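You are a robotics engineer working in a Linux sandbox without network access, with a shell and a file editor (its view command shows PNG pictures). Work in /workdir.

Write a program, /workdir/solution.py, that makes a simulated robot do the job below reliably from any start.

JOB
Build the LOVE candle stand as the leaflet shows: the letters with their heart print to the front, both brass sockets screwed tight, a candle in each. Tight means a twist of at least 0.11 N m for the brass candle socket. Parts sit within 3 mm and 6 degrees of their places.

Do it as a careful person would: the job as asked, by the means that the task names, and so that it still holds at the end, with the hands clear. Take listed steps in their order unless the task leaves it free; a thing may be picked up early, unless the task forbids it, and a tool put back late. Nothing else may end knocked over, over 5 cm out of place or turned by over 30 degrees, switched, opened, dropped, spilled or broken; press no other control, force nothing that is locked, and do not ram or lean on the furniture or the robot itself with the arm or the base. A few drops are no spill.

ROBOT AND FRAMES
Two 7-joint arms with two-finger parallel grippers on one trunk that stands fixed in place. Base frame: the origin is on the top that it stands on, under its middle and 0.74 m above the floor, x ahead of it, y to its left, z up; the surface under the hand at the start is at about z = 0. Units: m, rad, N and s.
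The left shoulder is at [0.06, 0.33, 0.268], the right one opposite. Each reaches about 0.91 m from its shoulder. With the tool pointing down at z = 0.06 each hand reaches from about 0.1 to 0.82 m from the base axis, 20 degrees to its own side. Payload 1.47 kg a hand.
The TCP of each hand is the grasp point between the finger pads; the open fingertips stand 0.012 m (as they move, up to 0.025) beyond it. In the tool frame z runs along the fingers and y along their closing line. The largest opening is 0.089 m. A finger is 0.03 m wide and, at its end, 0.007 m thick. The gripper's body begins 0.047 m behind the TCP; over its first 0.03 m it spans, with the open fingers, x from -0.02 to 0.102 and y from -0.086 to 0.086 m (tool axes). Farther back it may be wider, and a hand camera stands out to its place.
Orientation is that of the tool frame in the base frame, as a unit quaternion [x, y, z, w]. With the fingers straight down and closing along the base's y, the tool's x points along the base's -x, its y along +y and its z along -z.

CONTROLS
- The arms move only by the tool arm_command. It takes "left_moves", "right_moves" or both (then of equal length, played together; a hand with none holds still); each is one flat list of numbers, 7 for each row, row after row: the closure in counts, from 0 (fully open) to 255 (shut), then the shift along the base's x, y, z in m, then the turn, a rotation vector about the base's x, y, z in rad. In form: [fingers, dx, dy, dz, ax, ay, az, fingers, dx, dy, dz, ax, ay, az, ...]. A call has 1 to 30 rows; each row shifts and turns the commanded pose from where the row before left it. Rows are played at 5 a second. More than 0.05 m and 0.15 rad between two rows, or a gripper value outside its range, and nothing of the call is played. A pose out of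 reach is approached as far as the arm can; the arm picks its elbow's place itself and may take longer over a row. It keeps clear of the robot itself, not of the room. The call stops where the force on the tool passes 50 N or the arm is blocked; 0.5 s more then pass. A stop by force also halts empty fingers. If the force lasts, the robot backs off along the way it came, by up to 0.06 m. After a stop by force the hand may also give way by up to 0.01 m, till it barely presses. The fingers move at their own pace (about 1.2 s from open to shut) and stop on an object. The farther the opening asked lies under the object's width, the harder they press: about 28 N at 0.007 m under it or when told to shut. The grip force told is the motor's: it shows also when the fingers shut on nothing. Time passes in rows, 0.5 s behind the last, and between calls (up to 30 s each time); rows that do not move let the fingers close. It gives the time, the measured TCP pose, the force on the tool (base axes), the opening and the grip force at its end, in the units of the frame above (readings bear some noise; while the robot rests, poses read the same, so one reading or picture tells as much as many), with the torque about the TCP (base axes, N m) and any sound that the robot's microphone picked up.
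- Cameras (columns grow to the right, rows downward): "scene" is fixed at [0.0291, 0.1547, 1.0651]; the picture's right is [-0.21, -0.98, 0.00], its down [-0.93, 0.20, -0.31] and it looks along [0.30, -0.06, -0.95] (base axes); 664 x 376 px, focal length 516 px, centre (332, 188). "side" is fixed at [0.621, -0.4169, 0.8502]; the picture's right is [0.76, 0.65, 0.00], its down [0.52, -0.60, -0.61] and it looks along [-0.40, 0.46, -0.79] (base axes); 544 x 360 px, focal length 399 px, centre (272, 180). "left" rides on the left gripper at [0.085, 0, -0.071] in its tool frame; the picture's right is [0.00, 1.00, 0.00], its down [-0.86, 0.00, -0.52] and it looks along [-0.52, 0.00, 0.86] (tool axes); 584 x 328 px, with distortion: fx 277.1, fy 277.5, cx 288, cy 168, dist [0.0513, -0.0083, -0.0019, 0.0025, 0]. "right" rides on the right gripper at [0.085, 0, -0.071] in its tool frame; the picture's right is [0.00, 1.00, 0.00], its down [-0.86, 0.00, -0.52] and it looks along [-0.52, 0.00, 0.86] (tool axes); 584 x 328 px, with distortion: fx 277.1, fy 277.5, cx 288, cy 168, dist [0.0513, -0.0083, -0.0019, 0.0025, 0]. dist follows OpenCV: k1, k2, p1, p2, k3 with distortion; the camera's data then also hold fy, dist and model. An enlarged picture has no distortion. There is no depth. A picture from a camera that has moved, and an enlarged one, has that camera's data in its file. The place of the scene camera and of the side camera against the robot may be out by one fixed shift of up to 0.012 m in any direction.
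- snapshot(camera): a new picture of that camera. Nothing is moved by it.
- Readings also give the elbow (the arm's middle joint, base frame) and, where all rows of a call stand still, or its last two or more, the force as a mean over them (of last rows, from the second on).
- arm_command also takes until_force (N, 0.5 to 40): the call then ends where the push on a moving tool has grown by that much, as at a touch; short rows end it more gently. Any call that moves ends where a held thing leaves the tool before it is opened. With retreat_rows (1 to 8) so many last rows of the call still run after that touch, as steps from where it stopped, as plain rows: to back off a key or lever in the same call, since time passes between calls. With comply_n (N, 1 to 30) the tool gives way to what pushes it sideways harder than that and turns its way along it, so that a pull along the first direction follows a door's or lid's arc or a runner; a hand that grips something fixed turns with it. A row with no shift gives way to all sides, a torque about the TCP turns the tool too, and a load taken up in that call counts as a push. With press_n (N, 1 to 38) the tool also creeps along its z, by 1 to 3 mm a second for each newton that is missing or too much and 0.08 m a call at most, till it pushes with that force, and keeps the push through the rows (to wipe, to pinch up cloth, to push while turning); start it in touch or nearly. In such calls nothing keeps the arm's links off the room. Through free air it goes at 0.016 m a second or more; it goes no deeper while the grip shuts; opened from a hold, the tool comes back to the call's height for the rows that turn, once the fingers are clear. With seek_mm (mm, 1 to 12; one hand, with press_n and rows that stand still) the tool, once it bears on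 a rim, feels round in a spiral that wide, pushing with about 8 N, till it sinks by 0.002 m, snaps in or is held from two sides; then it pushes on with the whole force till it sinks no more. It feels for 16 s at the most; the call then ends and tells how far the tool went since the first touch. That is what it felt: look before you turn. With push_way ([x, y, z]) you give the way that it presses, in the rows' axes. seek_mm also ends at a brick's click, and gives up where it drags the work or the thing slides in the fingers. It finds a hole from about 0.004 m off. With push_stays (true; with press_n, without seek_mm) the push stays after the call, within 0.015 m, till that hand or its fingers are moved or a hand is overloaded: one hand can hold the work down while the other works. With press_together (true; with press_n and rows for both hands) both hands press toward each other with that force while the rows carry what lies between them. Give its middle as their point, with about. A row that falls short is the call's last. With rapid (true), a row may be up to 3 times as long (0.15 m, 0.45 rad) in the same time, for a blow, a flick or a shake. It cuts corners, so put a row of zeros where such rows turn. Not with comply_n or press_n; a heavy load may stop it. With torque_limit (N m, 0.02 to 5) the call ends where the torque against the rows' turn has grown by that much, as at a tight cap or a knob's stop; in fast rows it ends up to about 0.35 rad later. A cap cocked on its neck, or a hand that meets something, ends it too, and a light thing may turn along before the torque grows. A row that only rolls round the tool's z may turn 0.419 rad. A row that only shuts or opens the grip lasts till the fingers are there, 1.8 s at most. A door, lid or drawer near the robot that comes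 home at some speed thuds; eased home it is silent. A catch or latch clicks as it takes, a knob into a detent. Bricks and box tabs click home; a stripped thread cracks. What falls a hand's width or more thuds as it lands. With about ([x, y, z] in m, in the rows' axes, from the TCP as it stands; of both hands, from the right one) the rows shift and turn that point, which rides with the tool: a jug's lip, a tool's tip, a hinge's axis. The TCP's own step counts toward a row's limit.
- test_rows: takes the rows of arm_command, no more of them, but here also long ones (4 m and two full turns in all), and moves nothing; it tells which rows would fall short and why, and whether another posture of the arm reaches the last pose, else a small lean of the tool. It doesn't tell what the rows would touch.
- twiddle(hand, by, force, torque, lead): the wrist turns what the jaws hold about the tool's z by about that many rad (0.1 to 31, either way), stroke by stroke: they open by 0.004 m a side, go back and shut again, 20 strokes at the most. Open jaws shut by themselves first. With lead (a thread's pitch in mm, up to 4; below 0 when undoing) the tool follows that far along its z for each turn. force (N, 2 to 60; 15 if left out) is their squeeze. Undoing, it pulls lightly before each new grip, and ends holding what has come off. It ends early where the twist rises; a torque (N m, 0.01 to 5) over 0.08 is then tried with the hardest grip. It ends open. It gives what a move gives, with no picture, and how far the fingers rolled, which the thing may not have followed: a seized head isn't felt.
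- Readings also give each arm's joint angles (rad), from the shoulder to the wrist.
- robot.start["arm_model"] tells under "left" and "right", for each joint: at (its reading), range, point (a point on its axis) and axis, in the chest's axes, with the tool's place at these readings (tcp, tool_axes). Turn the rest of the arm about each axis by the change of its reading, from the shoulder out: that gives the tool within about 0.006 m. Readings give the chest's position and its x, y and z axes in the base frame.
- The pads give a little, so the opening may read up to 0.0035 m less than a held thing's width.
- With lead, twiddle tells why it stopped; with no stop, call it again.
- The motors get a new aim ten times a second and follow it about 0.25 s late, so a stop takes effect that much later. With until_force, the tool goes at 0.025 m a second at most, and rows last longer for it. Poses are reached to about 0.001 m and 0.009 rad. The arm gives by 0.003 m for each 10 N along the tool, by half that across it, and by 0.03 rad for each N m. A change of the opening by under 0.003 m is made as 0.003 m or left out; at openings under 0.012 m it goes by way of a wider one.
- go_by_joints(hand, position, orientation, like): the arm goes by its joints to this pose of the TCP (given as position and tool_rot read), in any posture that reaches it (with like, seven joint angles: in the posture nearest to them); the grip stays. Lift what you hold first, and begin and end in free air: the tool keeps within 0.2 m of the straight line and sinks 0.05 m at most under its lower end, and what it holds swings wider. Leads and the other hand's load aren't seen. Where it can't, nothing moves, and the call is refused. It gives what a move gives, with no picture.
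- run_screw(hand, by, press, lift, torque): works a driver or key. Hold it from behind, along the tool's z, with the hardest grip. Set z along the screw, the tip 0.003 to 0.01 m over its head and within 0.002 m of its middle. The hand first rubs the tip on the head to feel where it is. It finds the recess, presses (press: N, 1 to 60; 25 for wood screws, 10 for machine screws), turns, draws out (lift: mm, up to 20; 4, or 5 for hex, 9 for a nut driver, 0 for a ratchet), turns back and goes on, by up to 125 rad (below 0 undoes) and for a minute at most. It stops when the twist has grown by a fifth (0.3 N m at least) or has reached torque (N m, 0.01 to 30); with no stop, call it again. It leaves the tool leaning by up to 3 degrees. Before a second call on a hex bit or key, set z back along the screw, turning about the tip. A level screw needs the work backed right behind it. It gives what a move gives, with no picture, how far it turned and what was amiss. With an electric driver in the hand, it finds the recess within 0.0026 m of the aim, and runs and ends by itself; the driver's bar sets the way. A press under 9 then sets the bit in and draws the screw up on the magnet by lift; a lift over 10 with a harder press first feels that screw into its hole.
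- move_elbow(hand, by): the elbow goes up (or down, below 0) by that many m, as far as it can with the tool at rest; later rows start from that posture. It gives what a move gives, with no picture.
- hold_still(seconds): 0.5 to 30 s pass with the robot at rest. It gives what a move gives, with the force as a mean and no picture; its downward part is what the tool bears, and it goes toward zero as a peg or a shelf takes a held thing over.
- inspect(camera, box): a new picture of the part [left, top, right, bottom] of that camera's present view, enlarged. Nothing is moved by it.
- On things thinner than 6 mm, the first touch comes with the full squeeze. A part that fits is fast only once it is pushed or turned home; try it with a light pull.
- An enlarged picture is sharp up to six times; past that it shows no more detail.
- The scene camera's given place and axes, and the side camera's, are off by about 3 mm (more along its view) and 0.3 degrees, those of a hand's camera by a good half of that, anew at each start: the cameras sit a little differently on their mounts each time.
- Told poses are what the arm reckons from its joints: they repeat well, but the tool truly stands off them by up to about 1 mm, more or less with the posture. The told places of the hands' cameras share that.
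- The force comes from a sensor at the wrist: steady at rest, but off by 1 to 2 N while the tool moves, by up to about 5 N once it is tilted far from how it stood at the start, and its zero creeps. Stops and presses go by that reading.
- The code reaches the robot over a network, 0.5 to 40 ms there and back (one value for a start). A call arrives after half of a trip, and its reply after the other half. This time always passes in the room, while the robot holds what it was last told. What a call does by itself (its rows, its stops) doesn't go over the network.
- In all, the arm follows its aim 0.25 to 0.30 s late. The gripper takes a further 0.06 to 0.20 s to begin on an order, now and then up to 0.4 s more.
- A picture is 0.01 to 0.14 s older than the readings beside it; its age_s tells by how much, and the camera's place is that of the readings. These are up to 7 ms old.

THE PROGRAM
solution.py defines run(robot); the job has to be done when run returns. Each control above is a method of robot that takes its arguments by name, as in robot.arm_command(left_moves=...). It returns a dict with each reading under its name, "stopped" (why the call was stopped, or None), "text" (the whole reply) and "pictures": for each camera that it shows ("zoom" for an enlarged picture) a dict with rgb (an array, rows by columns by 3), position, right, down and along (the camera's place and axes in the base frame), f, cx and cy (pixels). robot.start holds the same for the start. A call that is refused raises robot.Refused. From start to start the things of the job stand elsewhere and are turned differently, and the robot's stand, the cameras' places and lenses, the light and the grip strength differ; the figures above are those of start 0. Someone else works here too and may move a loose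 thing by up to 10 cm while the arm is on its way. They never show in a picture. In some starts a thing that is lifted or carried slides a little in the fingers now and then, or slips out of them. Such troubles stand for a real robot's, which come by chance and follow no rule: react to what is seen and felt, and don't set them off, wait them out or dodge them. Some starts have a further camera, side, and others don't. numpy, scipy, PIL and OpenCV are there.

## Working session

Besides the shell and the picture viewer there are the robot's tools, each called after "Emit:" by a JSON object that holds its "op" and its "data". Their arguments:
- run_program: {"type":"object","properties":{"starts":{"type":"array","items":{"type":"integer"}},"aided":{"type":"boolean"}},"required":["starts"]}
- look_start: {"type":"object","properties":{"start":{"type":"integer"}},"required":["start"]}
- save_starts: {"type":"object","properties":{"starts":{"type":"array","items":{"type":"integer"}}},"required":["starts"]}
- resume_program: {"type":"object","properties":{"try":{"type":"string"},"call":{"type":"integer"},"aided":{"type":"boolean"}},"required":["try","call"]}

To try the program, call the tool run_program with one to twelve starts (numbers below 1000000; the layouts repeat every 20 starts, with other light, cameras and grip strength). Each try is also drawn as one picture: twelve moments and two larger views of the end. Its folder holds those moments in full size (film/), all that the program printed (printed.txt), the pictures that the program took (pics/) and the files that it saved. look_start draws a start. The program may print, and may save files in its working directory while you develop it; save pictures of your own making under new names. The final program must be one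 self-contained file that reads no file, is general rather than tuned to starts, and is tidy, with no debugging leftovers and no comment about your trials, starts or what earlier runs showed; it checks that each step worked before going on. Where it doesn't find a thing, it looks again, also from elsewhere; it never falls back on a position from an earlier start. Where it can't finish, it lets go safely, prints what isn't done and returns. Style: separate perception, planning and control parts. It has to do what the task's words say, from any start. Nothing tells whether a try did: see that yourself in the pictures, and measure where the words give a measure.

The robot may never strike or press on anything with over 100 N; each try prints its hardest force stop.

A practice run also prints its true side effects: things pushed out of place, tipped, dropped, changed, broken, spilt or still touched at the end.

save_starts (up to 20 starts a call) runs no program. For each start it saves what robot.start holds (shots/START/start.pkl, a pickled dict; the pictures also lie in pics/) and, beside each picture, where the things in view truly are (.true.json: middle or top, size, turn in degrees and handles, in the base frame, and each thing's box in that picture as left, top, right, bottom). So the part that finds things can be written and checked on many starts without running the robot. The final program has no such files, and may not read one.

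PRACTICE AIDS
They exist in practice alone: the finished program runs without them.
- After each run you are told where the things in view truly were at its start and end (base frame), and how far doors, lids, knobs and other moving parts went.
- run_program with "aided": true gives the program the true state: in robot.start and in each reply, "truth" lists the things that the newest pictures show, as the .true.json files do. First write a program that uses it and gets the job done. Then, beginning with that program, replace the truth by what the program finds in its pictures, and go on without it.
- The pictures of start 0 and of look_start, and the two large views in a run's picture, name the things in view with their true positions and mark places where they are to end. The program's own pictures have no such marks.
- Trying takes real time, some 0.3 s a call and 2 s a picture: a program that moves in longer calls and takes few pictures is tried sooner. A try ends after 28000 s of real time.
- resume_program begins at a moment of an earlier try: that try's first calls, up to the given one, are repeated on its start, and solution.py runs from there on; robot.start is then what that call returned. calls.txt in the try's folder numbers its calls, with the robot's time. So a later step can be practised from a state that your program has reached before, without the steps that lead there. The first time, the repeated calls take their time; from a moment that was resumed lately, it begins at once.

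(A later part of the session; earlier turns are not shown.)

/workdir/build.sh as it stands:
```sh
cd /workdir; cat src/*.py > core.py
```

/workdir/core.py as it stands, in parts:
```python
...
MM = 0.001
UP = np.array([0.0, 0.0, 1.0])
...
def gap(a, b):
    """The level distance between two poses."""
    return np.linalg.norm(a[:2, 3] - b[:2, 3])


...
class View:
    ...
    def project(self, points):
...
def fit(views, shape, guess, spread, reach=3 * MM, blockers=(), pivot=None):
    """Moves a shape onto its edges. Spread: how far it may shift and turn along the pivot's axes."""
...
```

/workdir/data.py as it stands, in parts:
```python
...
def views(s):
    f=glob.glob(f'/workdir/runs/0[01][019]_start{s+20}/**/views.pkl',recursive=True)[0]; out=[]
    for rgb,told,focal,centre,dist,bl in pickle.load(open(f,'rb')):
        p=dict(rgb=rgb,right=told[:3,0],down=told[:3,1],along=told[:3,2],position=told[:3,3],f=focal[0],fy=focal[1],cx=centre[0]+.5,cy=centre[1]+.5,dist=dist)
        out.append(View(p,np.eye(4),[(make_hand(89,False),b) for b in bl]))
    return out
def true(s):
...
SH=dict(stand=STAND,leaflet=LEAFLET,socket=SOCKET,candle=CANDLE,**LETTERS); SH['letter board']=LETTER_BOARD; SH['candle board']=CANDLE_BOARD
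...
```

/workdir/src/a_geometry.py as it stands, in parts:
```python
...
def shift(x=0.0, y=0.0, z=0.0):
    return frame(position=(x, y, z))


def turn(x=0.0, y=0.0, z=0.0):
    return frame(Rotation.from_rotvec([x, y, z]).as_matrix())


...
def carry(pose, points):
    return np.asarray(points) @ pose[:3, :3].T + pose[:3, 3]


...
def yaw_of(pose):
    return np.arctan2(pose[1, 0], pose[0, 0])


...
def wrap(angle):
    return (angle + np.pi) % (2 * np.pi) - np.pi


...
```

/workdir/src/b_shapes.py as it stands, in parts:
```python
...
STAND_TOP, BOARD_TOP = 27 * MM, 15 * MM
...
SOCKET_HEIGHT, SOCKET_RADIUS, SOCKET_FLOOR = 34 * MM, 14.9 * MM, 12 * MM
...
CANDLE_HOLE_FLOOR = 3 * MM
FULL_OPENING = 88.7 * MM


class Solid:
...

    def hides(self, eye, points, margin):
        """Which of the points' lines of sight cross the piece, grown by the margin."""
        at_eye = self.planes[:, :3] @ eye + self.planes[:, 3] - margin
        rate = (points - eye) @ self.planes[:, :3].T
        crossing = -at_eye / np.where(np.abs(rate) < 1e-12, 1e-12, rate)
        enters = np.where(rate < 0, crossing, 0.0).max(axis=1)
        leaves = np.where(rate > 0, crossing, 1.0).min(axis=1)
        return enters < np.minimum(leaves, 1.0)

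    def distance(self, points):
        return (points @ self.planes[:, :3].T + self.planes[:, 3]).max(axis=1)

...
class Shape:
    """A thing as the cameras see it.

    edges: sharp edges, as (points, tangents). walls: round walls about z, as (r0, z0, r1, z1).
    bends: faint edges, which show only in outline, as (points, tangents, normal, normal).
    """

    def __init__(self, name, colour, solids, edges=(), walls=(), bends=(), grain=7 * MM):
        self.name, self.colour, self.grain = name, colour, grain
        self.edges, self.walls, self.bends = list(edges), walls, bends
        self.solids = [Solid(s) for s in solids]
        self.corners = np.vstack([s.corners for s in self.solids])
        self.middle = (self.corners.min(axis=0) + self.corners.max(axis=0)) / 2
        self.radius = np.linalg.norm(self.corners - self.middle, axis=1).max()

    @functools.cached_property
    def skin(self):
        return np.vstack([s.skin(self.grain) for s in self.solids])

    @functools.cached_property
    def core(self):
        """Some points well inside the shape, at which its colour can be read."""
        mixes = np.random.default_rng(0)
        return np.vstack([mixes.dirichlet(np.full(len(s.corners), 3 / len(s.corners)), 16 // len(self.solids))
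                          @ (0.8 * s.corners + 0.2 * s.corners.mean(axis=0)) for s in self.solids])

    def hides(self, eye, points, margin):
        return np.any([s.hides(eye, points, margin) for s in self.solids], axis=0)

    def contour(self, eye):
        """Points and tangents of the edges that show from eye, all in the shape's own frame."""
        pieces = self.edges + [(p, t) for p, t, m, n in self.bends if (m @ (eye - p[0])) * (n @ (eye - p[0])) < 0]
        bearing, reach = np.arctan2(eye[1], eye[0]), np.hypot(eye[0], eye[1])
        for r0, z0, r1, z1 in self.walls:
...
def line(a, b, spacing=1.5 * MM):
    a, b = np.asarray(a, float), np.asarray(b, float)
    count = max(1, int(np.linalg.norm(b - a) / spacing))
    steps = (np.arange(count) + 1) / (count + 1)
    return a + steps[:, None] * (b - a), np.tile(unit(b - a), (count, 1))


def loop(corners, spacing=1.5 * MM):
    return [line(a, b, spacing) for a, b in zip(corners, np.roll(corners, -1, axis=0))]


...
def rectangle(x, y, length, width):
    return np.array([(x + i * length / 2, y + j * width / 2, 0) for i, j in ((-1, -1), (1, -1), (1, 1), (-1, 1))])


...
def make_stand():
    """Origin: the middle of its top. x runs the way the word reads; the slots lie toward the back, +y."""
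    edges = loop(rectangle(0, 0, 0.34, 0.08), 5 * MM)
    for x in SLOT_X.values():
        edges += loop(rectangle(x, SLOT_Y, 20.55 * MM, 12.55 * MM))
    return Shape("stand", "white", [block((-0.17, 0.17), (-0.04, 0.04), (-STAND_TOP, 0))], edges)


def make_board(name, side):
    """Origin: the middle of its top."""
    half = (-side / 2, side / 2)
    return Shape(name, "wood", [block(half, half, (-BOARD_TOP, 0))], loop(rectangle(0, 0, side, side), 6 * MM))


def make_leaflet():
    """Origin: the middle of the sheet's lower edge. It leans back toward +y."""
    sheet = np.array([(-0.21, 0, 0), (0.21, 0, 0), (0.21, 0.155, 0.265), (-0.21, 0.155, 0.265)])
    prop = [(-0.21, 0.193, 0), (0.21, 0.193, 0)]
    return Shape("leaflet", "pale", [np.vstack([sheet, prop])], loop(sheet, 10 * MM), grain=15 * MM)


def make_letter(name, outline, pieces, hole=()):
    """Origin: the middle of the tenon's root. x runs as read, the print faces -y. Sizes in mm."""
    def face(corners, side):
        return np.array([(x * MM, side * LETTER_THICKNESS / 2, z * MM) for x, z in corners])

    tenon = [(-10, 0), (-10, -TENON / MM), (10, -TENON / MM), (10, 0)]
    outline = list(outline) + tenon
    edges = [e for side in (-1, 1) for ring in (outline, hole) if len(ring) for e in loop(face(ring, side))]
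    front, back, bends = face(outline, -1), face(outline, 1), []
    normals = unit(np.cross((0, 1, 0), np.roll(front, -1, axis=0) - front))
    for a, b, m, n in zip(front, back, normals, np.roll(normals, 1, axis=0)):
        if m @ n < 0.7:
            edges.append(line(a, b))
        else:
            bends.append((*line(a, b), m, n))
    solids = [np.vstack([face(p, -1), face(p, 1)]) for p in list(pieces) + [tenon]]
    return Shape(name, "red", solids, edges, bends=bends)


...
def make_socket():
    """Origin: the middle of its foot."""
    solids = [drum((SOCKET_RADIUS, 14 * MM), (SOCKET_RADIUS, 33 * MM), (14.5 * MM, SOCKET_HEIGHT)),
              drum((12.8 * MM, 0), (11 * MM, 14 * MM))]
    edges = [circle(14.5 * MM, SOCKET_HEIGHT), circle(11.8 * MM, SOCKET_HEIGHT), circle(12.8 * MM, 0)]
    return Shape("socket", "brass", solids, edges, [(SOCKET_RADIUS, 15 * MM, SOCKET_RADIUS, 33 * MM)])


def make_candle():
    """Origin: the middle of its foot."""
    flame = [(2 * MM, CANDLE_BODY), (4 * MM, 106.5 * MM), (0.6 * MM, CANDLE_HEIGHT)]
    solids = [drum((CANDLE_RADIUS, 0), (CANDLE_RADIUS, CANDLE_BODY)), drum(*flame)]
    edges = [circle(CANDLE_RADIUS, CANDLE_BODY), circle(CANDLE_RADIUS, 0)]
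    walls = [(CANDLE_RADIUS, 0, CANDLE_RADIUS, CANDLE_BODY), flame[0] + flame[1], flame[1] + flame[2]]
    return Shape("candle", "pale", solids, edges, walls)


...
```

View /workdir/tmp/a.png

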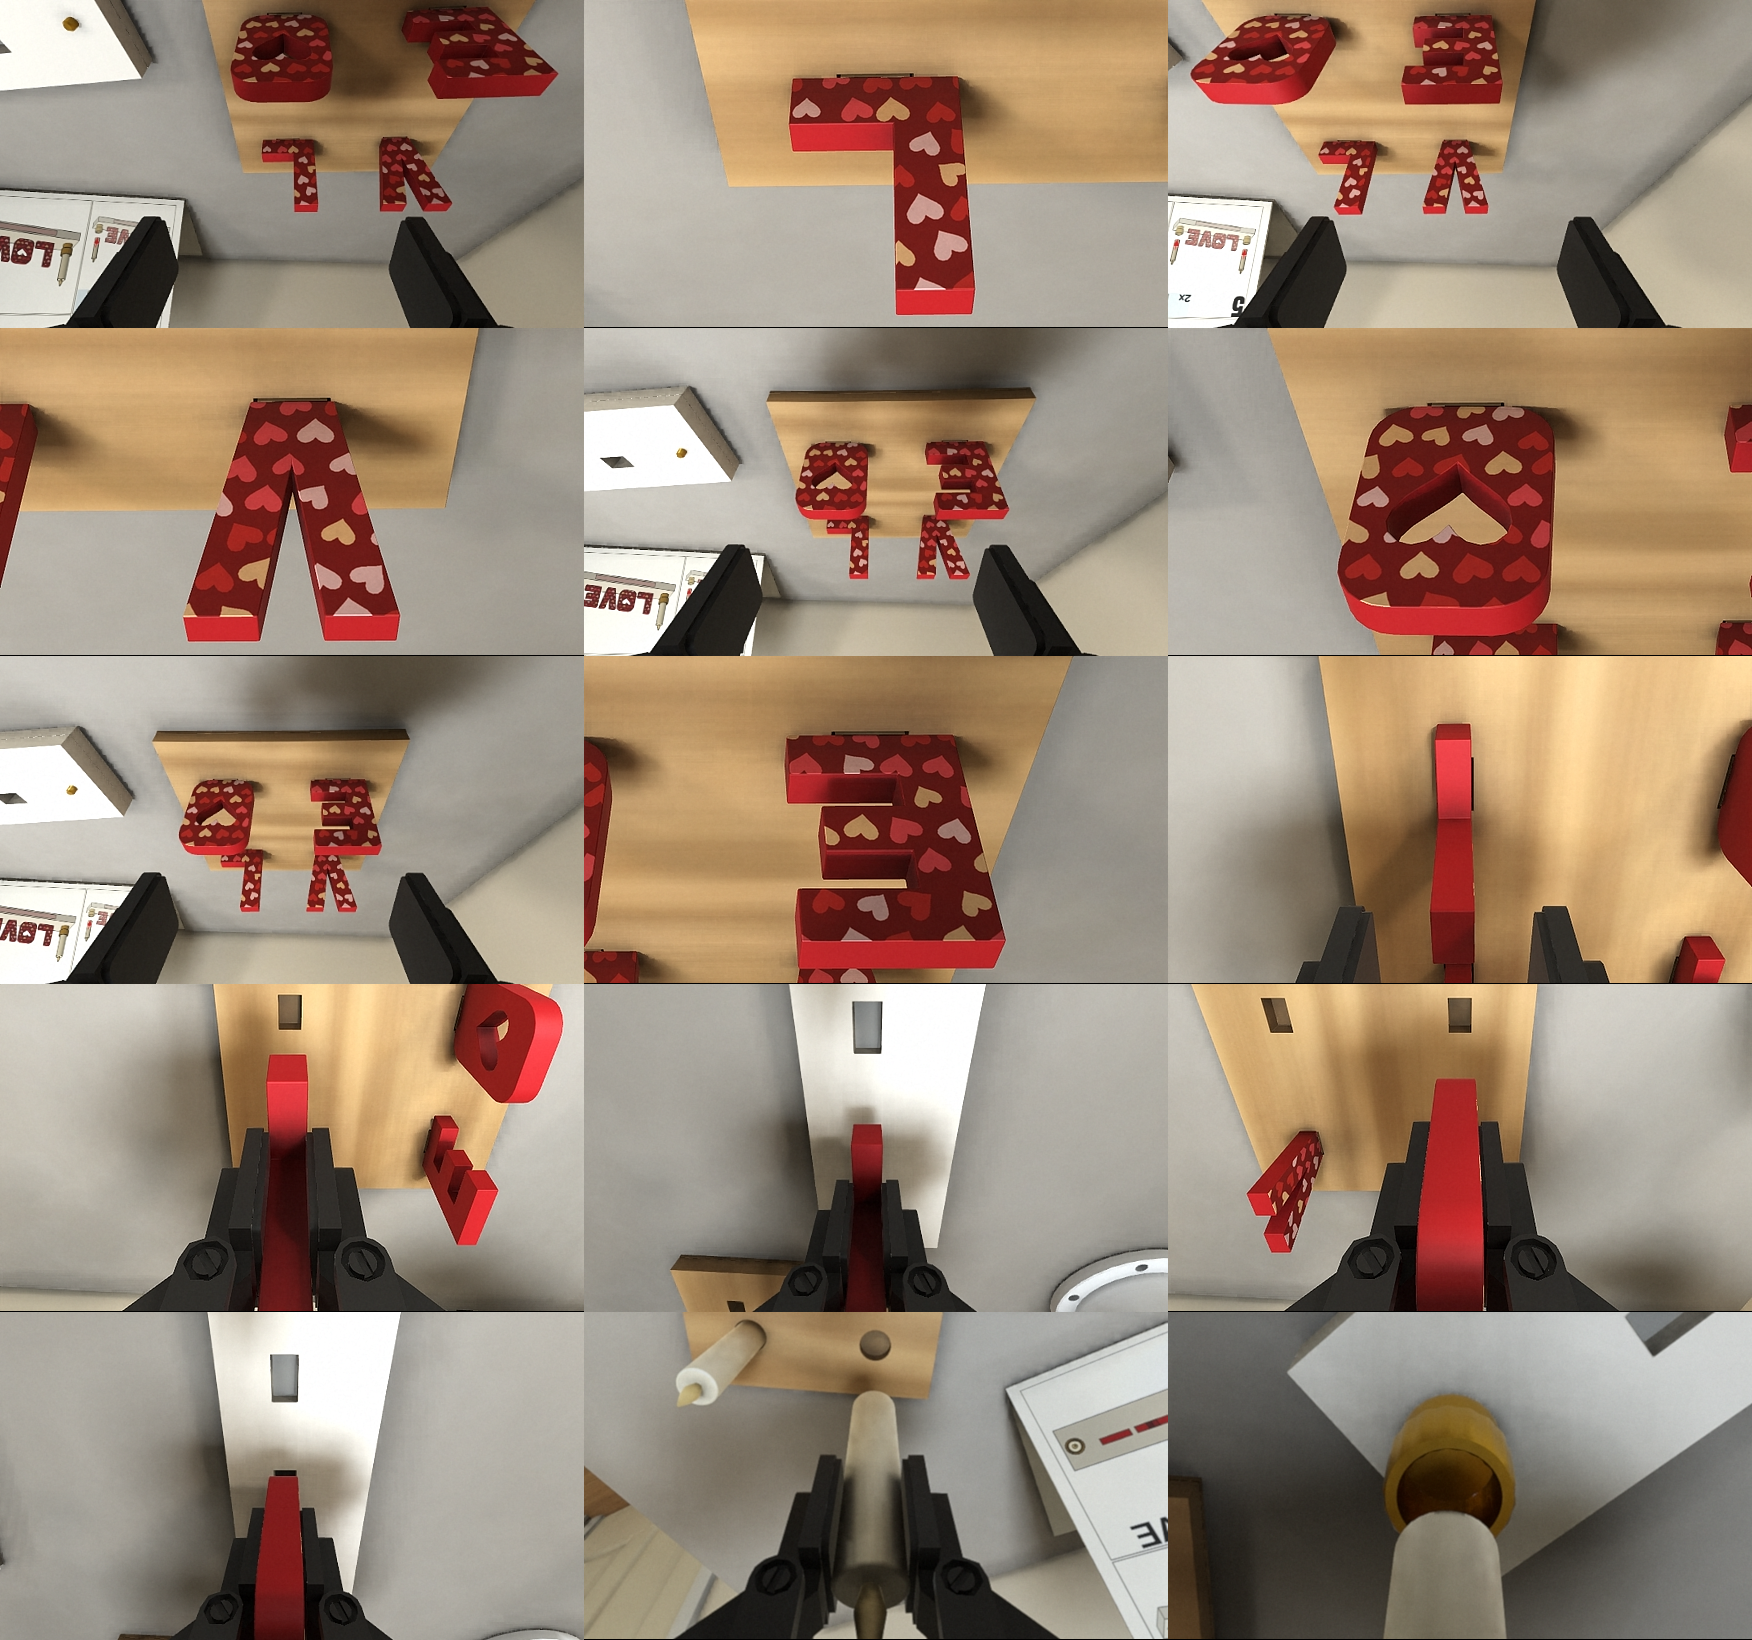

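```bash
cd /workdir && python - <<'E'
s=open('src/b_shapes.py').read()
s=s.replace('''    def hides(self, eye, points, margin):
        return np.any([s.hides''','''    @functools.cached_property
    def halo(self):
        """Some points just outside the shape, in its main plane, where its colour should end."""
        centre = self.corners.mean(axis=0)
        plane = np.linalg.svd(self.corners - centre, full_matrices=False)[2][:2]
        points = centre + np.random.default_rng(0).uniform(-1.3, 1.3, (4000, 2)) @ plane * self.radius
        outside = np.min([s.distance(points) for s in self.solids], axis=0) / self.radius
        return points[(outside > 0.06) & (outside < 0.16)][:32]

    def hides(self, eye, points, margin):
        return np.any([s.hides''')
s=s.replace('''mixes.dirichlet(np.full(len(s.corners), 3 / len(s.corners)), 16 // len(self.solids))
                          @ (0.8 * s.corners + 0.2 * s.corners.mean(axis=0)) for s in self.solids])''','''mixes.dirichlet(np.full(len(s.corners), 2 / len(s.corners)), int(np.ceil(32 * share)))
                          @ (0.85 * s.corners + 0.15 * s.corners.mean(axis=0)) for s, share in zip(self.solids, shares)])''')
s=s.replace('''        mixes = np.random.default_rng(0)
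''','''        mixes, volumes = np.random.default_rng(0), np.array([s.hull.volume for s in self.solids])
        shares = volumes / volumes.sum()
''')
s=s.replace('Shape("leaflet", "pale"','Shape("leaflet", "paper"').replace('Shape("candle", "pale"','Shape("candle", "ivory"')
open('src/b_shapes.py','w').write(s)
E
cat > src/d_finder.py <<'E'
# =============================================================================
# Perception: finding things whose place is not known
# =============================================================================

def ramp(value, zero, one):
    return np.clip((value - zero) / (one - zero), 0, 1)


def likeness(view, colour, blockers=()):
    """How much each pixel looks like that colour, from -1 to 1; 0 where a blocker is in the way."""
    red, green, blue = np.moveaxis(np.log(cv2.GaussianBlur(view.rgb.astype(np.float32), (0, 0), 1.0) + 6), 2, 0)
    warm, yellow = red - green, green - blue
    grey = (np.abs(warm) + np.abs(yellow) < 0.4) & (green > 4.0)
    if grey.mean() > 0.1:
        warm, yellow = warm - np.median(warm[grey]), yellow - np.median(yellow[grey])
    bright = green - np.median(green)
    tests = {
        "red": [(warm - yellow, 0.0, 0.5)],
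        "brass": [(yellow, 0.45, 0.85), (warm - yellow, 0.1, -0.1)],
        "wood": [(warm, 0.08, 0.17), (warm, 0.5, 0.35), (yellow, 0.15, 0.27), (yellow, 0.7, 0.5)],
        "ivory": [(warm, 0.19, 0.13), (yellow + np.maximum(bright - 0.15, 0), 0.04, 0.13), (bright, -0.9, -0.5)],
        "white": [(bright, 0.15, 0.5), (yellow, 0.25, 0.12)],
        "paper": [(bright, 0.0, 0.35), (yellow, 0.25, 0.12)],
    }[colour]
    alike = (2 * np.min([ramp(*test) for test in tests], axis=0) - 1).astype(np.float32)
    for shape, pose in view.blockers + list(blockers):
        for solid in shape.solids:
            cv2.fillConvexPoly(alike, cv2.convexHull(view.project(carry(pose, solid.corners)).astype(np.int32)), 0)
    return alike


class ColourSearch:
    """Looks for the poses in which a shape covers pixels of its colour and its halo does not."""

    def __init__(self, views, shape, blockers=()):
        self.views, self.shape = views, shape
        self.maps = [np.pad(likeness(v, shape.colour, blockers), 1) for v in views]
        self.step = max(3 * MM, shape.radius / 14)

    def read(self, poses, points):
        """The likeness at the shape's points, summed over the views, for each of the poses."""
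        world = points @ poses[:, :3, :3].transpose(0, 2, 1) + poses[:, None, :3, 3]
        total = 0
        for view, alike in zip(self.views, self.maps):
            pixels = np.clip(view.project(world) + 1.5, 0, view.size + 1).astype(int)
            total = total + alike[pixels[..., 1], pixels[..., 0]]
        return total

    def score(self, poses):
        return self.read(poses, self.shape.core).mean(axis=1) - 0.7 * self.read(poses, self.shape.halo).mean(axis=1)

    def spread_over(self, rest, places):
        """The resting pose with its middle moved to each place, given as (x, y, yaw)."""
        poses = np.tile(np.eye(4), (len(places), 1, 1))
        poses[:, :2, 3] = places[:, :2]
        poses[:, :3, :3] = Rotation.from_rotvec(np.outer(places[:, 2], UP)).as_matrix()
        return poses @ shift(*-carry(rest, self.shape.middle)[:2]) @ rest

    def best(self, rest, area, count):
        """The best few poses that differ from the resting pose by yaw and by a shift within the area."""
        cells = np.array(list(itertools.product(*(np.arange(*side, self.step) for side in area), [0.0])))
        cells = cells[self.read(self.spread_over(rest, cells), self.shape.core).max(axis=1) > 0.5]
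        if not len(cells):
            return []
        is_round = self.shape.walls and abs(rest[2, 2]) > 0.99
        layers = [cells + (0, 0, yaw) for yaw in ([0] if is_round else np.arange(40) * np.pi / 20)]
        places = np.vstack(layers)
        scores = np.concatenate([self.score(self.spread_over(rest, layer)) for layer in layers])
        poses, lever = [], np.array([1, 1, self.shape.radius / 2])
        while len(poses) < count and scores.max() > 0.3:
            place = places[scores.argmax()]
            apart = np.c_[places[:, :2] - place[:2], wrap(places[:, 2] - place[2])]
            scores[np.linalg.norm(apart * lever, axis=1) < 5 * self.step] = 0
            poses.append(self._sharpen(rest, place, self.step / lever))
        return poses

    def _sharpen(self, rest, place, width):
        tries = np.random.default_rng(0).normal(size=(200, 3))
        for scale in (1.0, 0.5):
            places = place + tries * width * scale
            place = places[np.argsort(-self.score(self.spread_over(rest, places)))[:10]].mean(axis=0)
        return self.spread_over(rest, place[None])[0]


def search(views, shape, rests, area, blockers=(), count=4, rocking=0.0):
    """Sightings of a shape at rest in an area, the best first. Rocking allows it some tilt, in rad."""
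    colours, sightings = ColourSearch(views, shape, blockers), []
    spread = [0.02, 0.02, rocking * shape.radius, rocking, rocking, 0.2]
    for rest in rests:
        for pose in colours.best(rest, area, count):
            seen = fit(views, shape, pose, spread, 1.3 * colours.step, blockers, shift(*carry(pose, shape.middle)))
            seen.colour = colours.score(seen.pose[None])[0] / len(views)
            sightings.append(seen)
    return sorted(sightings, key=lambda s: -s.support - 0.3 * s.colour)
E
sh build.sh; cat > f1.py <<'E'
from data import *
import time,sys
AREA=((.12,.58),(-.6,.62))
for s in range(int(sys.argv[1]),int(sys.argv[2])):
    V=views(s); T=true(s); line=[]
    for k in sys.argv[3].split(','):
        sh=SH[k]; t=time.time(); vs=V[:2]+V[3:] if k!='leaflet' else V
        R=search(vs,sh,[shift(z=T[k][0][2,3])],AREA if k!='leaflet' else ((.4,.8),(-.4,.4)))
        def err(r):
            p=min(T[k],key=lambda p:gap(p,r.pose)); return f'{gap(p,r.pose)*1000:.0f}/{np.degrees(wrap(yaw_of(p)-yaw_of(r.pose))):.0f}' if not sh.walls else f'{gap(p,r.pose)*1000:.0f}'
        line.append(f'{k} {time.time()-t:.0f}s '+' '.join(f'[{err(r)} {r.support:.2f} {r.colour:.2f}]' for r in R[:3]))
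    print(s,' | '.join(line),flush=True)
E
export OMP_NUM_THREADS=1 OPENBLAS_NUM_THREADS=1; (python f1.py 0 10 stand,candle,socket > tmp/o1 2>&1 &  python f1.py 10 20 stand,candle,socket > tmp/o2 2>&1; wait); cat tmp/o1 tmp/o2
```

```text
0 stand 1s [3/-0 0.88 1.18] [60/-0 0.63 1.24] [3/180 0.46 1.06] | candle 1s [3 0.74 0.58] [3 0.63 0.64] [300 0.13 0.62] | socket 1s [4 0.62 0.53] [4 0.60 0.51] [4 0.58 0.53]
1 stand 1s [1/0 0.89 1.26] [58/0 0.72 1.22] [10/-170 0.16 1.35] | candle 0s [1 0.68 0.64] [306 0.12 0.74] [291 0.10 0.79] | socket 1s [2 0.64 0.59] [2 0.63 0.59] [2 0.64 0.41]
2 stand 1s [21/-0 0.45 1.21] [2/180 0.41 1.24] [20/-0 0.35 1.09] | candle 0s [3 0.59 0.73] [370 0.15 0.72] [357 0.15 0.72] | socket 1s [2 0.65 0.21] [1 0.53 0.39] [3 0.41 0.38]
3 stand 1s [3/-0 0.66 1.05] [60/-0 0.54 1.06] [14/-170 0.16 1.22] | candle 0s [245 0.12 0.79] [189 0.12 0.80] [301 0.11 0.74] | socket 1s [2 0.56 0.66] [3 0.51 0.66] [2 0.56 0.46]
4 stand 1s [0/-0 0.61 1.34] [57/-0 0.45 1.17] [1/180 0.32 1.23] | candle 0s [1 0.62 0.67] [240 0.15 0.65] [287 0.13 0.66] | socket 1s [2 0.75 0.56] [3 0.73 0.57] [2 0.74 0.41]
5 stand 0s [2/1 0.59 1.23] [56/1 0.47 1.26] [12/-169 0.14 1.30] | candle 0s [3 0.46 0.46] [289 0.12 0.68] [346 0.10 0.63] | socket 1s [3 0.63 0.51] [3 0.59 0.45] [1 0.48 0.52]
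6 stand 1s [2/-0 0.90 1.26] [59/-0 0.72 1.15] [45/-0 0.51 1.19] | candle 0s [3 0.68 0.73] [290 0.13 0.68] [328 0.12 0.70] | socket 1s [2 0.64 0.37] [2 0.65 0.31] [3 0.41 0.38]
7 stand 1s [3/-0 0.83 1.20] [59/-0 0.63 1.30] [3/180 0.42 1.16] | candle 0s [3 0.56 0.75] [3 0.53 0.57] [212 0.22 0.75] | socket 1s [5 0.62 0.51] [4 0.57 0.60] [4 0.58 0.52]
8 stand 1s [2/-0 0.61 1.21] [56/-0 0.54 1.19] [13/-170 0.15 1.31] | candle 0s [248 0.10 0.79] [192 0.10 0.68] [310 0.12 0.57] | socket 1s [5 0.59 0.40] [3 0.50 0.68] [3 0.50 0.67]
9 stand 1s [2/0 0.84 1.15] [60/0 0.70 1.14] [12/-170 0.18 1.35] | candle 0s [309 0.14 0.82] [364 0.12 0.80] [254 0.11 0.81] | socket 1s [0 0.85 0.46] [0 0.78 0.42] [0 0.76 0.42]
10 stand 1s [1/-0 0.92 1.27] [57/0 0.75 1.25] [10/-170 0.16 1.31] | candle 1s [2 0.69 0.73] [286 0.09 0.70] [236 0.10 0.62] | socket 1s [2 0.60 0.49] [3 0.60 0.40] [5 0.43 0.56]
11 stand 1s [1/-0 0.71 1.22] [59/-0 0.61 1.02] [1/180 0.34 1.27] | candle 0s [2 0.67 0.68] [347 0.17 0.77] [289 0.19 0.68] | socket 1s [1 0.59 0.45] [1 0.59 0.43] [1 0.51 0.39]
12 stand 1s [2/-0 0.76 1.25] [57/-0 0.57 1.20] [2/180 0.38 1.23] | candle 0s [1 0.64 0.62] [243 0.08 0.76] [255 0.08 0.70] | socket 1s [1 0.76 0.49] [2 0.69 0.48] [9 0.30 0.56]
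13 stand 1s [1/1 0.79 1.14] [59/0 0.63 1.05] [57/1 0.63 1.04] | candle 0s [436 0.19 0.59] [382 0.13 0.66] [344 0.09 0.73] | socket 1s [3 0.61 0.06] [3 0.48 0.45] [3 0.41 0.40]
14 stand 1s [0/-1 0.77 1.06] [58/-1 0.58 0.91] [74/-172 0.13 1.23] | candle 0s [333 0.10 0.83] [379 0.11 0.78] [278 0.12 0.72] | socket 1s [3 0.73 0.40] [3 0.68 0.16] [15 0.31 0.50]
15 stand 1s [1/0 0.84 1.23] [57/0 0.71 1.18] [56/0 0.66 1.10] | candle 0s [388 0.12 0.74] [335 0.11 0.65] [433 0.09 0.63] | socket 1s [2 0.77 0.39] [3 0.76 0.23] [10 0.29 0.60]
16 stand 1s [2/1 0.45 1.27] [61/1 0.34 1.17] [47/1 0.27 1.05] | candle 0s [2 0.51 0.67] [189 0.13 0.66] [237 0.09 0.75] | socket 1s [3 0.74 0.50] [3 0.74 0.49] [3 0.67 0.39]
17 stand 1s [2/-0 0.69 1.28] [57/0 0.58 1.34] [2/180 0.37 1.16] | candle 0s [270 0.12 0.56] [344 0.09 0.64] [372 0.07 0.60] | socket 1s [5 0.54 0.35] [2 0.42 0.61] [15 0.34 0.33]
18 stand 1s [2/-0 0.81 1.21] [58/-0 0.69 1.28] [9/-170 0.17 1.37] | candle 0s [314 0.09 0.88] [216 0.12 0.75] [264 0.10 0.79] | socket 1s [1 0.70 0.43] [1 0.64 0.31] [12 0.32 0.56]
19 stand 1s [1/0 0.90 1.26] [58/0 0.74 1.20] [12/-170 0.14 1.34] | candle 0s [225 0.13 0.57] [269 0.12 0.49] [317 0.10 0.55] | socket 1s [2 0.77 0.45] [2 0.75 0.43] [3 0.41 0.57]
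```

```bash
cd /workdir && python - <<'E'
import re
s=open('src/b_shapes.py').read()
a=s.index('    @functools.cached_property\n    def core'); b=s.index('    def hides(self, eye, points, margin):\n        return np.any')
s=s[:a]+'''    @functools.cached_property
    def probes(self):
        """Points of its sections at which its colour should show, and points around at which it should not."""
        flat = np.random.default_rng(0).uniform(-2, 2, (9000, 3)) * (self.radius, self.radius, 0)
        points = np.stack([carry(section, flat) for section in self.sections], axis=1).reshape(-1, 3)
        outside = np.min([s.distance(points) for s in self.solids], axis=0) / self.radius
        return points[outside < 0][:48], points[(outside > 0.05) & (outside < 0.15)][:48]

'''+s[b:]
s=s.replace('''    def __init__(self, name, colour, solids, edges=(), walls=(), bends=(), grain=7 * MM):
        self.name, self.colour, self.grain = name, colour, grain
''','''    def __init__(self, name, colour, solids, edges=(), walls=(), bends=(), sections=(), grain=7 * MM):
        self.name, self.colour, self.sections, self.grain = name, colour, sections, grain
''')
s=s.replace('''(points, tangents, normal, normal).
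''','''(points, tangents, normal, normal).
    sections: frames whose xy planes cut the shape where its colour is best read.
''')
s=s.replace('(-STAND_TOP, 0))], edges)','(-STAND_TOP, 0))], edges,\n                 sections=[shift(z=-1 * MM)])')
s=s.replace('loop(rectangle(0, 0, side, side), 6 * MM))','loop(rectangle(0, 0, side, side), 6 * MM),\n                 sections=[shift(z=-1 * MM)])')
s=s.replace('loop(sheet, 10 * MM), grain=15 * MM)','loop(sheet, 10 * MM),\n                 sections=[shift(y=1 * MM) @ turn(x=np.arctan2(0.265, 0.155))], grain=15 * MM)')
s=s.replace('edges, bends=bends)','edges, bends=bends, sections=UPRIGHT_SECTIONS[:1])')
s=s.replace('''    return Shape("socket", "brass", solids, edges, [(SOCKET_RADIUS, 15 * MM, SOCKET_RADIUS, 33 * MM)])''','''    walls = [(SOCKET_RADIUS, 15 * MM, SOCKET_RADIUS, 33 * MM)]
    return Shape("socket", "brass", solids, edges, walls, sections=UPRIGHT_SECTIONS)''')
s=s.replace('Shape("candle", "ivory", solids, edges, walls)','Shape("candle", "ivory", solids, edges, walls, sections=UPRIGHT_SECTIONS)')
s=s.replace('FULL_OPENING = 88.7 * MM\n','FULL_OPENING = 88.7 * MM\nUPRIGHT_SECTIONS = [turn(x=np.pi / 2), turn(y=np.pi / 2)]\n')
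open('src/b_shapes.py','w').write(s)
s=open('src/d_finder.py').read()
s=s.replace('(yellow + np.maximum(bright - 0.15, 0), 0.04, 0.13)','(yellow, 0.04, 0.13)')
s=s.replace('''        return self.read(poses, self.shape.core).mean(axis=1) - 0.7 * self.read(poses, self.shape.halo).mean(axis=1)''','''        core, halo = self.shape.probes
        return self.read(poses, core).mean(axis=1) - 0.7 * self.read(poses, halo).mean(axis=1)''')
s=s.replace('self.shape.core).max','self.shape.probes[0]).max')
open('src/d_finder.py','w').write(s)
E
sh build.sh; sed -i 's/for r in R\[:3\]/for r in R[:int(sys.argv[4])]/' f1.py
export OMP_NUM_THREADS=1 OPENBLAS_NUM_THREADS=1; (python f1.py 0 10 stand,candle,leaflet 3 > tmp/o1 2>&1 &  python f1.py 10 20 stand,candle,leaflet 3 > tmp/o2 2>&1; wait); cat tmp/o1 tmp/o2
```

```text
0 stand 1s [3/-0 0.88 1.10] [3/180 0.46 1.18] [80/-0 0.39 0.99] | candle 1s [3 0.74 0.53] [3 0.62 0.52] [13 0.34 0.36] | leaflet 1s [224/-8 0.18 0.30] [115/-179 0.17 0.23] [36/-135 0.17 0.20]
1 stand 1s [1/0 0.89 1.27] [58/0 0.71 1.03] [1/-180 0.47 1.28] | candle 1s [1 0.69 0.47] [3 0.65 0.52] [6 0.32 0.40] | leaflet 1s [5/0 0.65 0.37] [159/-14 0.24 0.35] [36/102 0.20 0.15]
2 stand 1s [2/-0 0.62 1.31] [2/180 0.41 1.27] [20/180 0.32 1.27] | candle 1s [3 0.59 0.66] [3 0.67 0.38] [1 0.54 0.38] | leaflet 1s [4/0 0.78 0.31] [83/0 0.50 0.21] [107/-108 0.22 0.23]
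3 stand 1s [3/-0 0.66 1.15] [2/-180 0.38 1.22] [79/0 0.35 1.01] | candle 1s [1 0.72 0.45] [2 0.67 0.39] [8 0.42 0.35] | leaflet 1s [3/0 0.65 0.39] [94/0 0.48 0.23] [78/5 0.25 0.14]
4 stand 1s [0/-0 0.61 1.33] [57/-0 0.49 1.05] [1/180 0.32 1.38] | candle 1s [1 0.62 0.52] [2 0.54 0.46] [1 0.51 0.52] | leaflet 1s [2/0 0.67 0.39] [175/-179 0.16 0.19] [34/175 0.16 0.12]
5 stand 1s [2/1 0.59 1.29] [1/-179 0.30 1.34] [75/1 0.29 1.09] | candle 1s [3 0.57 0.52] [7 0.45 0.52] [3 0.47 0.42] | leaflet 1s [10/0 0.90 0.22] [167/-178 0.38 0.23] [268/-16 0.21 0.28]
6 stand 1s [2/-0 0.90 1.25] [22/-0 0.49 1.15] [2/180 0.43 1.21] | candle 1s [3 0.68 0.60] [4 0.65 0.49] [4 0.64 0.49] | leaflet 1s [10/-0 0.65 0.23] [208/-2 0.19 0.35] [58/-62 0.17 0.23]
7 stand 1s [3/-0 0.83 1.29] [21/-0 0.47 1.22] [3/180 0.42 1.36] | candle 1s [3 0.56 0.56] [3 0.53 0.52] [2 0.42 0.53] | leaflet 1s [2/-0 0.54 0.26] [175/-178 0.40 0.28] [206/-42 0.24 0.28]
8 stand 1s [2/-0 0.61 1.31] [1/-180 0.35 1.38] [77/-0 0.38 1.10] | candle 1s [2 0.47 0.45] [6 0.47 0.44] [2 0.47 0.42] | leaflet 1s [7/0 0.57 0.33] [121/-39 0.30 0.23] [42/174 0.24 0.22]
9 stand 1s [2/0 0.84 1.29] [2/-180 0.37 1.36] [79/0 0.44 1.10] | candle 1s [1 0.68 0.63] [1 0.61 0.48] [7 0.34 0.51] | leaflet 1s [2/-0 0.71 0.42] [90/-0 0.55 0.30] [59/-0 0.52 0.32]
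10 stand 1s [1/-0 0.92 1.25] [57/0 0.75 0.96] [1/-180 0.46 1.26] | candle 1s [2 0.77 0.50] [2 0.69 0.56] [10 0.41 0.41] | leaflet 1s [5/-1 0.61 0.40] [75/-1 0.42 0.28] [164/0 0.17 0.40]
11 stand 1s [1/-0 0.72 1.35] [59/-0 0.61 1.09] [1/180 0.34 1.26] | candle 1s [2 0.67 0.60] [1 0.68 0.37] [8 0.44 0.40] | leaflet 1s [6/0 0.51 0.30] [156/-165 0.29 0.19] [87/0 0.28 0.24]
12 stand 1s [2/-0 0.76 1.29] [57/-0 0.58 1.08] [2/180 0.38 1.33] | candle 1s [1 0.69 0.59] [1 0.64 0.45] [13 0.25 0.44] | leaflet 1s [6/1 0.69 0.29] [133/170 0.35 0.20] [248/1 0.21 0.32]
13 stand 1s [1/1 0.79 1.23] [57/1 0.63 0.97] [1/-179 0.41 1.19] | candle 1s [5 0.64 0.34] [2 0.57 0.48] [10 0.37 0.48] | leaflet 1s [2/1 0.52 0.48] [121/-34 0.27 0.27] [110/52 0.16 0.23]
14 stand 1s [0/-1 0.77 1.15] [73/-1 0.42 1.01] [1/180 0.39 1.10] | candle 1s [3 0.67 0.48] [3 0.67 0.47] [3 0.57 0.30] | leaflet 1s [1/0 0.56 0.40] [86/-26 0.22 0.26] [197/1 0.21 0.23]
15 stand 1s [1/0 0.84 1.25] [1/-180 0.41 1.22] [37/0 0.43 1.13] | candle 1s [0 0.76 0.47] [3 0.57 0.27] [14 0.37 0.28] | leaflet 1s [6/-0 0.77 0.37] [118/-175 0.28 0.28] [198/1 0.21 0.34]
16 stand 1s [2/-180 0.33 1.18] [18/1 0.27 1.17] [23/1 0.26 1.09] | candle 1s [2 0.50 0.48] [2 0.51 0.42] [8 0.42 0.33] | leaflet 1s [209/1 0.21 0.25] [179/-5 0.16 0.31] [45/80 0.15 0.21]
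17 stand 1s [2/-0 0.69 1.28] [2/180 0.37 1.36] [77/0 0.34 1.05] | candle 1s [4 0.71 0.48] [2 0.61 0.30] [10 0.41 0.24] | leaflet 1s [3/-0 0.67 0.30] [110/175 0.23 0.28] [50/-78 0.22 0.21]
18 stand 1s [2/-0 0.81 1.30] [3/180 0.43 1.35] [78/-0 0.44 1.11] | candle 1s [1 0.68 0.61] [1 0.62 0.26] [13 0.38 0.28] | leaflet 1s [2/-0 0.52 0.41] [107/-6 0.26 0.09] [39/106 0.18 0.24]
19 stand 1s [1/0 0.90 1.27] [0/-180 0.41 1.25] [38/0 0.44 1.12] | candle 1s [2 0.85 0.44] [1 0.72 0.42] [1 0.72 0.41] | leaflet 1s [39/-11 0.41 0.23] [214/18 0.22 0.32] [38/-95 0.13 0.24]
```

```bash
cd /workdir && sed -i 's/1.3 \* colours.step/0.7 * colours.step/' src/d_finder.py && sh build.sh
export OMP_NUM_THREADS=1 OPENBLAS_NUM_THREADS=1; (python f1.py 0 10 stand,leaflet,L,O,V,E 2 > tmp/o1 2>&1 &  python f1.py 10 20 stand,leaflet,L,O,V,E 2 > tmp/o2 2>&1; wait); cat tmp/o1 tmp/o2 | sed 's/ [0-9]s / /g; s/0\././g'
```

```text
0 stand [3/-0 .88 1.10] [14/180 .37 1.23] | leaflet [224/-8 .21 .30] [115/-179 .17 .23] | L [114/-165 .49 .43] [6/79 .38 .47] | O [1/178 .76 .39] [3/15 .55 .47] | V [110/-174 .35 .41] [157/-164 .35 .38] | E [104/180 .48 .35] [152/143 .30 .33]
1 stand [1/0 .89 1.27] [58/0 .71 1.03] | leaflet [5/0 .65 .37] [159/-14 .22 .38] | L [101/17 .30 .71] [99/-178 .29 .73] | O [150/9 .24 .77] [147/-155 .22 .66] | V [2/180 .74 .85] [2/-0 .74 .83] | E [112/-179 .33 .59] [106/20 .30 .59]
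2 stand [2/-0 .62 1.31] [2/180 .41 1.27] | leaflet [4/0 .78 .31] [85/-8 .27 .22] | L [112/1 .44 .76] [111/-179 .44 .71] | O [3/179 .70 .86] [3/-1 .70 .85] | V [152/-165 .29 .75] [1/-153 .31 .66] | E [100/-179 .43 .66] [100/13 .30 .64]
3 stand [3/-0 .66 1.15] [7/-180 .31 1.23] | leaflet [3/0 .66 .39] [82/0 .47 .28] | L [2/0 .72 .48] [10/51 .34 .61] | O [7/-166 .49 .58] [7/14 .48 .59] | V [109/-29 .28 .50] [153/-159 .27 .50] | E [147/1 .57 .44] [124/134 .38 .49]
4 stand [0/-0 .61 1.33] [1/180 .32 1.38] | leaflet [2/0 .67 .39] [175/-178 .20 .17] | L [3/26 .31 .72] [16/52 .30 .59] | O [1/-178 .65 .60] [1/2 .64 .59] | V [1/-3 .65 .61] [2/-168 .46 .74] | E [145/10 .38 .38] [107/-169 .27 .54]
5 stand [2/1 .59 1.29] [1/-179 .30 1.34] | leaflet [10/0 .90 .22] [167/-178 .44 .22] | L [4/-2 .55 .65] [14/59 .36 .67] | O [109/125 .30 .68] [122/-6 .28 .65] | V [93/179 .24 .64] [94/-33 .24 .58] | E [136/9 .22 .66] [134/51 .23 .61]
6 stand [7/-0 .59 1.27] [22/-0 .49 1.15] | leaflet [4/-0 .60 .27] [207/-2 .20 .34] | L [3/10 .50 .77] [123/114 .31 .69] | O [149/-171 .28 .79] [112/8 .32 .64] | V [2/1 .50 .66] [1/-149 .37 .71] | E [148/2 .44 .58] [101/119 .25 .61]
7 stand [20/-0 .51 1.26] [21/-0 .47 1.22] | leaflet [9/-0 .41 .24] [173/-179 .32 .27] | L [109/10 .38 .47] [125/86 .36 .47] | O [3/-157 .40 .61] [6/16 .40 .57] | V [152/32 .36 .44] [153/-153 .27 .52] | E [102/-180 .55 .35] [102/23 .38 .46]
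8 stand [2/-0 .62 1.34] [1/180 .35 1.38] | leaflet [3/0 .52 .35] [122/-39 .28 .22] | L [2/14 .44 .73] [109/8 .45 .52] | O [2/6 .55 .60] [2/-175 .54 .60] | V [2/-179 .50 .39] [5/18 .41 .52] | E [152/4 .37 .53] [142/160 .32 .46]
9 stand [2/0 .84 1.29] [1/-180 .37 1.35] | leaflet [2/-0 .71 .42] [82/-0 .54 .30] | L [7/14 .45 .65] [111/-165 .36 .57] | O [4/180 .78 .65] [4/0 .78 .67] | V [3/-1 .66 .69] [5/-168 .44 .79] | E [101/178 .43 .44] [107/-169 .27 .62]
10 stand [57/0 .75 .96] [10/-0 .66 1.27] | leaflet [5/-1 .61 .40] [68/-1 .42 .28] | L [2/-2 .87 .63] [16/54 .49 .55] | O [1/179 .83 .63] [1/-1 .82 .62] | V [1/179 .73 .62] [1/-1 .73 .57] | E [147/-0 .58 .44] [126/87 .41 .54]
11 stand [1/-0 .71 1.35] [59/-0 .61 1.09] | leaflet [6/0 .51 .30] [155/-165 .32 .19] | L [3/12 .46 .73] [106/42 .26 .68] | O [111/3 .30 .66] [153/148 .28 .68] | V [2/-1 .54 .71] [1/-178 .43 .66] | E [145/19 .31 .58] [109/10 .27 .60]
12 stand [2/-0 .76 1.29] [57/-0 .58 1.08] | leaflet [6/1 .69 .29] [246/3 .20 .32] | L [108/-176 .45 .46] [2/142 .37 .45] | O [3/13 .49 .56] [3/-167 .48 .57] | V [151/-159 .31 .51] [104/-19 .31 .39] | E [102/179 .58 .43] [100/2 .50 .43]
13 stand [11/1 .56 1.32] [67/1 .50 1.01] | leaflet [2/1 .52 .48] [122/-35 .25 .26] | L [3/14 .42 .71] [115/-164 .36 .73] | O [1/-1 .67 .87] [1/-1 .66 .85] | V [3/-161 .49 .60] [1/-24 .38 .67] | E [101/-4 .44 .60] [101/-175 .43 .55]
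14 stand [21/-1 .41 1.20] [73/-1 .42 1.01] | leaflet [5/0 .64 .41] [200/2 .25 .22] | L [0/1 .71 .73] [111/174 .46 .70] | O [0/-3 .61 .84] [0/177 .60 .80] | V [111/0 .45 .57] [115/-167 .34 .67] | E [12/-7 .40 .59] [101/-177 .41 .54]
15 stand [1/0 .84 1.25] [1/-180 .41 1.22] | leaflet [9/-0 .69 .39] [190/3 .16 .39] | L [3/12 .47 .79] [20/89 .31 .67] | O [146/-168 .31 .66] [146/12 .30 .65] | V [1/-6 .54 .52] [100/170 .30 .65] | E [149/2 .46 .57] [145/18 .37 .57]
16 stand [2/-180 .32 1.18] [18/1 .27 1.18] | leaflet [209/1 .21 .25] [179/-5 .17 .30] | L [1/-4 .46 .63] [4/25 .35 .80] | O [1/0 .64 .53] [109/132 .29 .65] | V [2/-176 .56 .42] [95/-47 .32 .59] | E [139/158 .36 .49] [141/-0 .34 .50]
17 stand [2/-0 .69 1.28] [2/180 .37 1.36] | leaflet [6/-0 .59 .30] [111/175 .22 .30] | L [11/52 .36 .74] [4/32 .31 .76] | O [109/7 .35 .61] [146/15 .28 .72] | V [4/-154 .34 .87] [8/0 .37 .73] | E [108/-161 .28 .59] [150/12 .25 .68]
18 stand [2/-0 .81 1.30] [3/180 .42 1.35] | leaflet [5/1 .40 .44] [103/-8 .25 .14] | L [2/13 .45 .62] [100/6 .31 .59] | O [3/-179 .75 .61] [3/1 .74 .60] | V [1/-166 .39 .83] [1/14 .39 .82] | E [109/-159 .28 .58] [105/119 .27 .52]
19 stand [10/0 .61 1.31] [0/-180 .41 1.25] | leaflet [39/-11 .41 .23] [214/18 .23 .31] | L [7/54 .30 .70] [108/71 .32 .60] | O [149/-167 .29 .66] [113/4 .27 .73] | V [4/-7 .44 .58] [4/-165 .39 .69] | E [148/2 .39 .58] [112/-158 .25 .56]
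```

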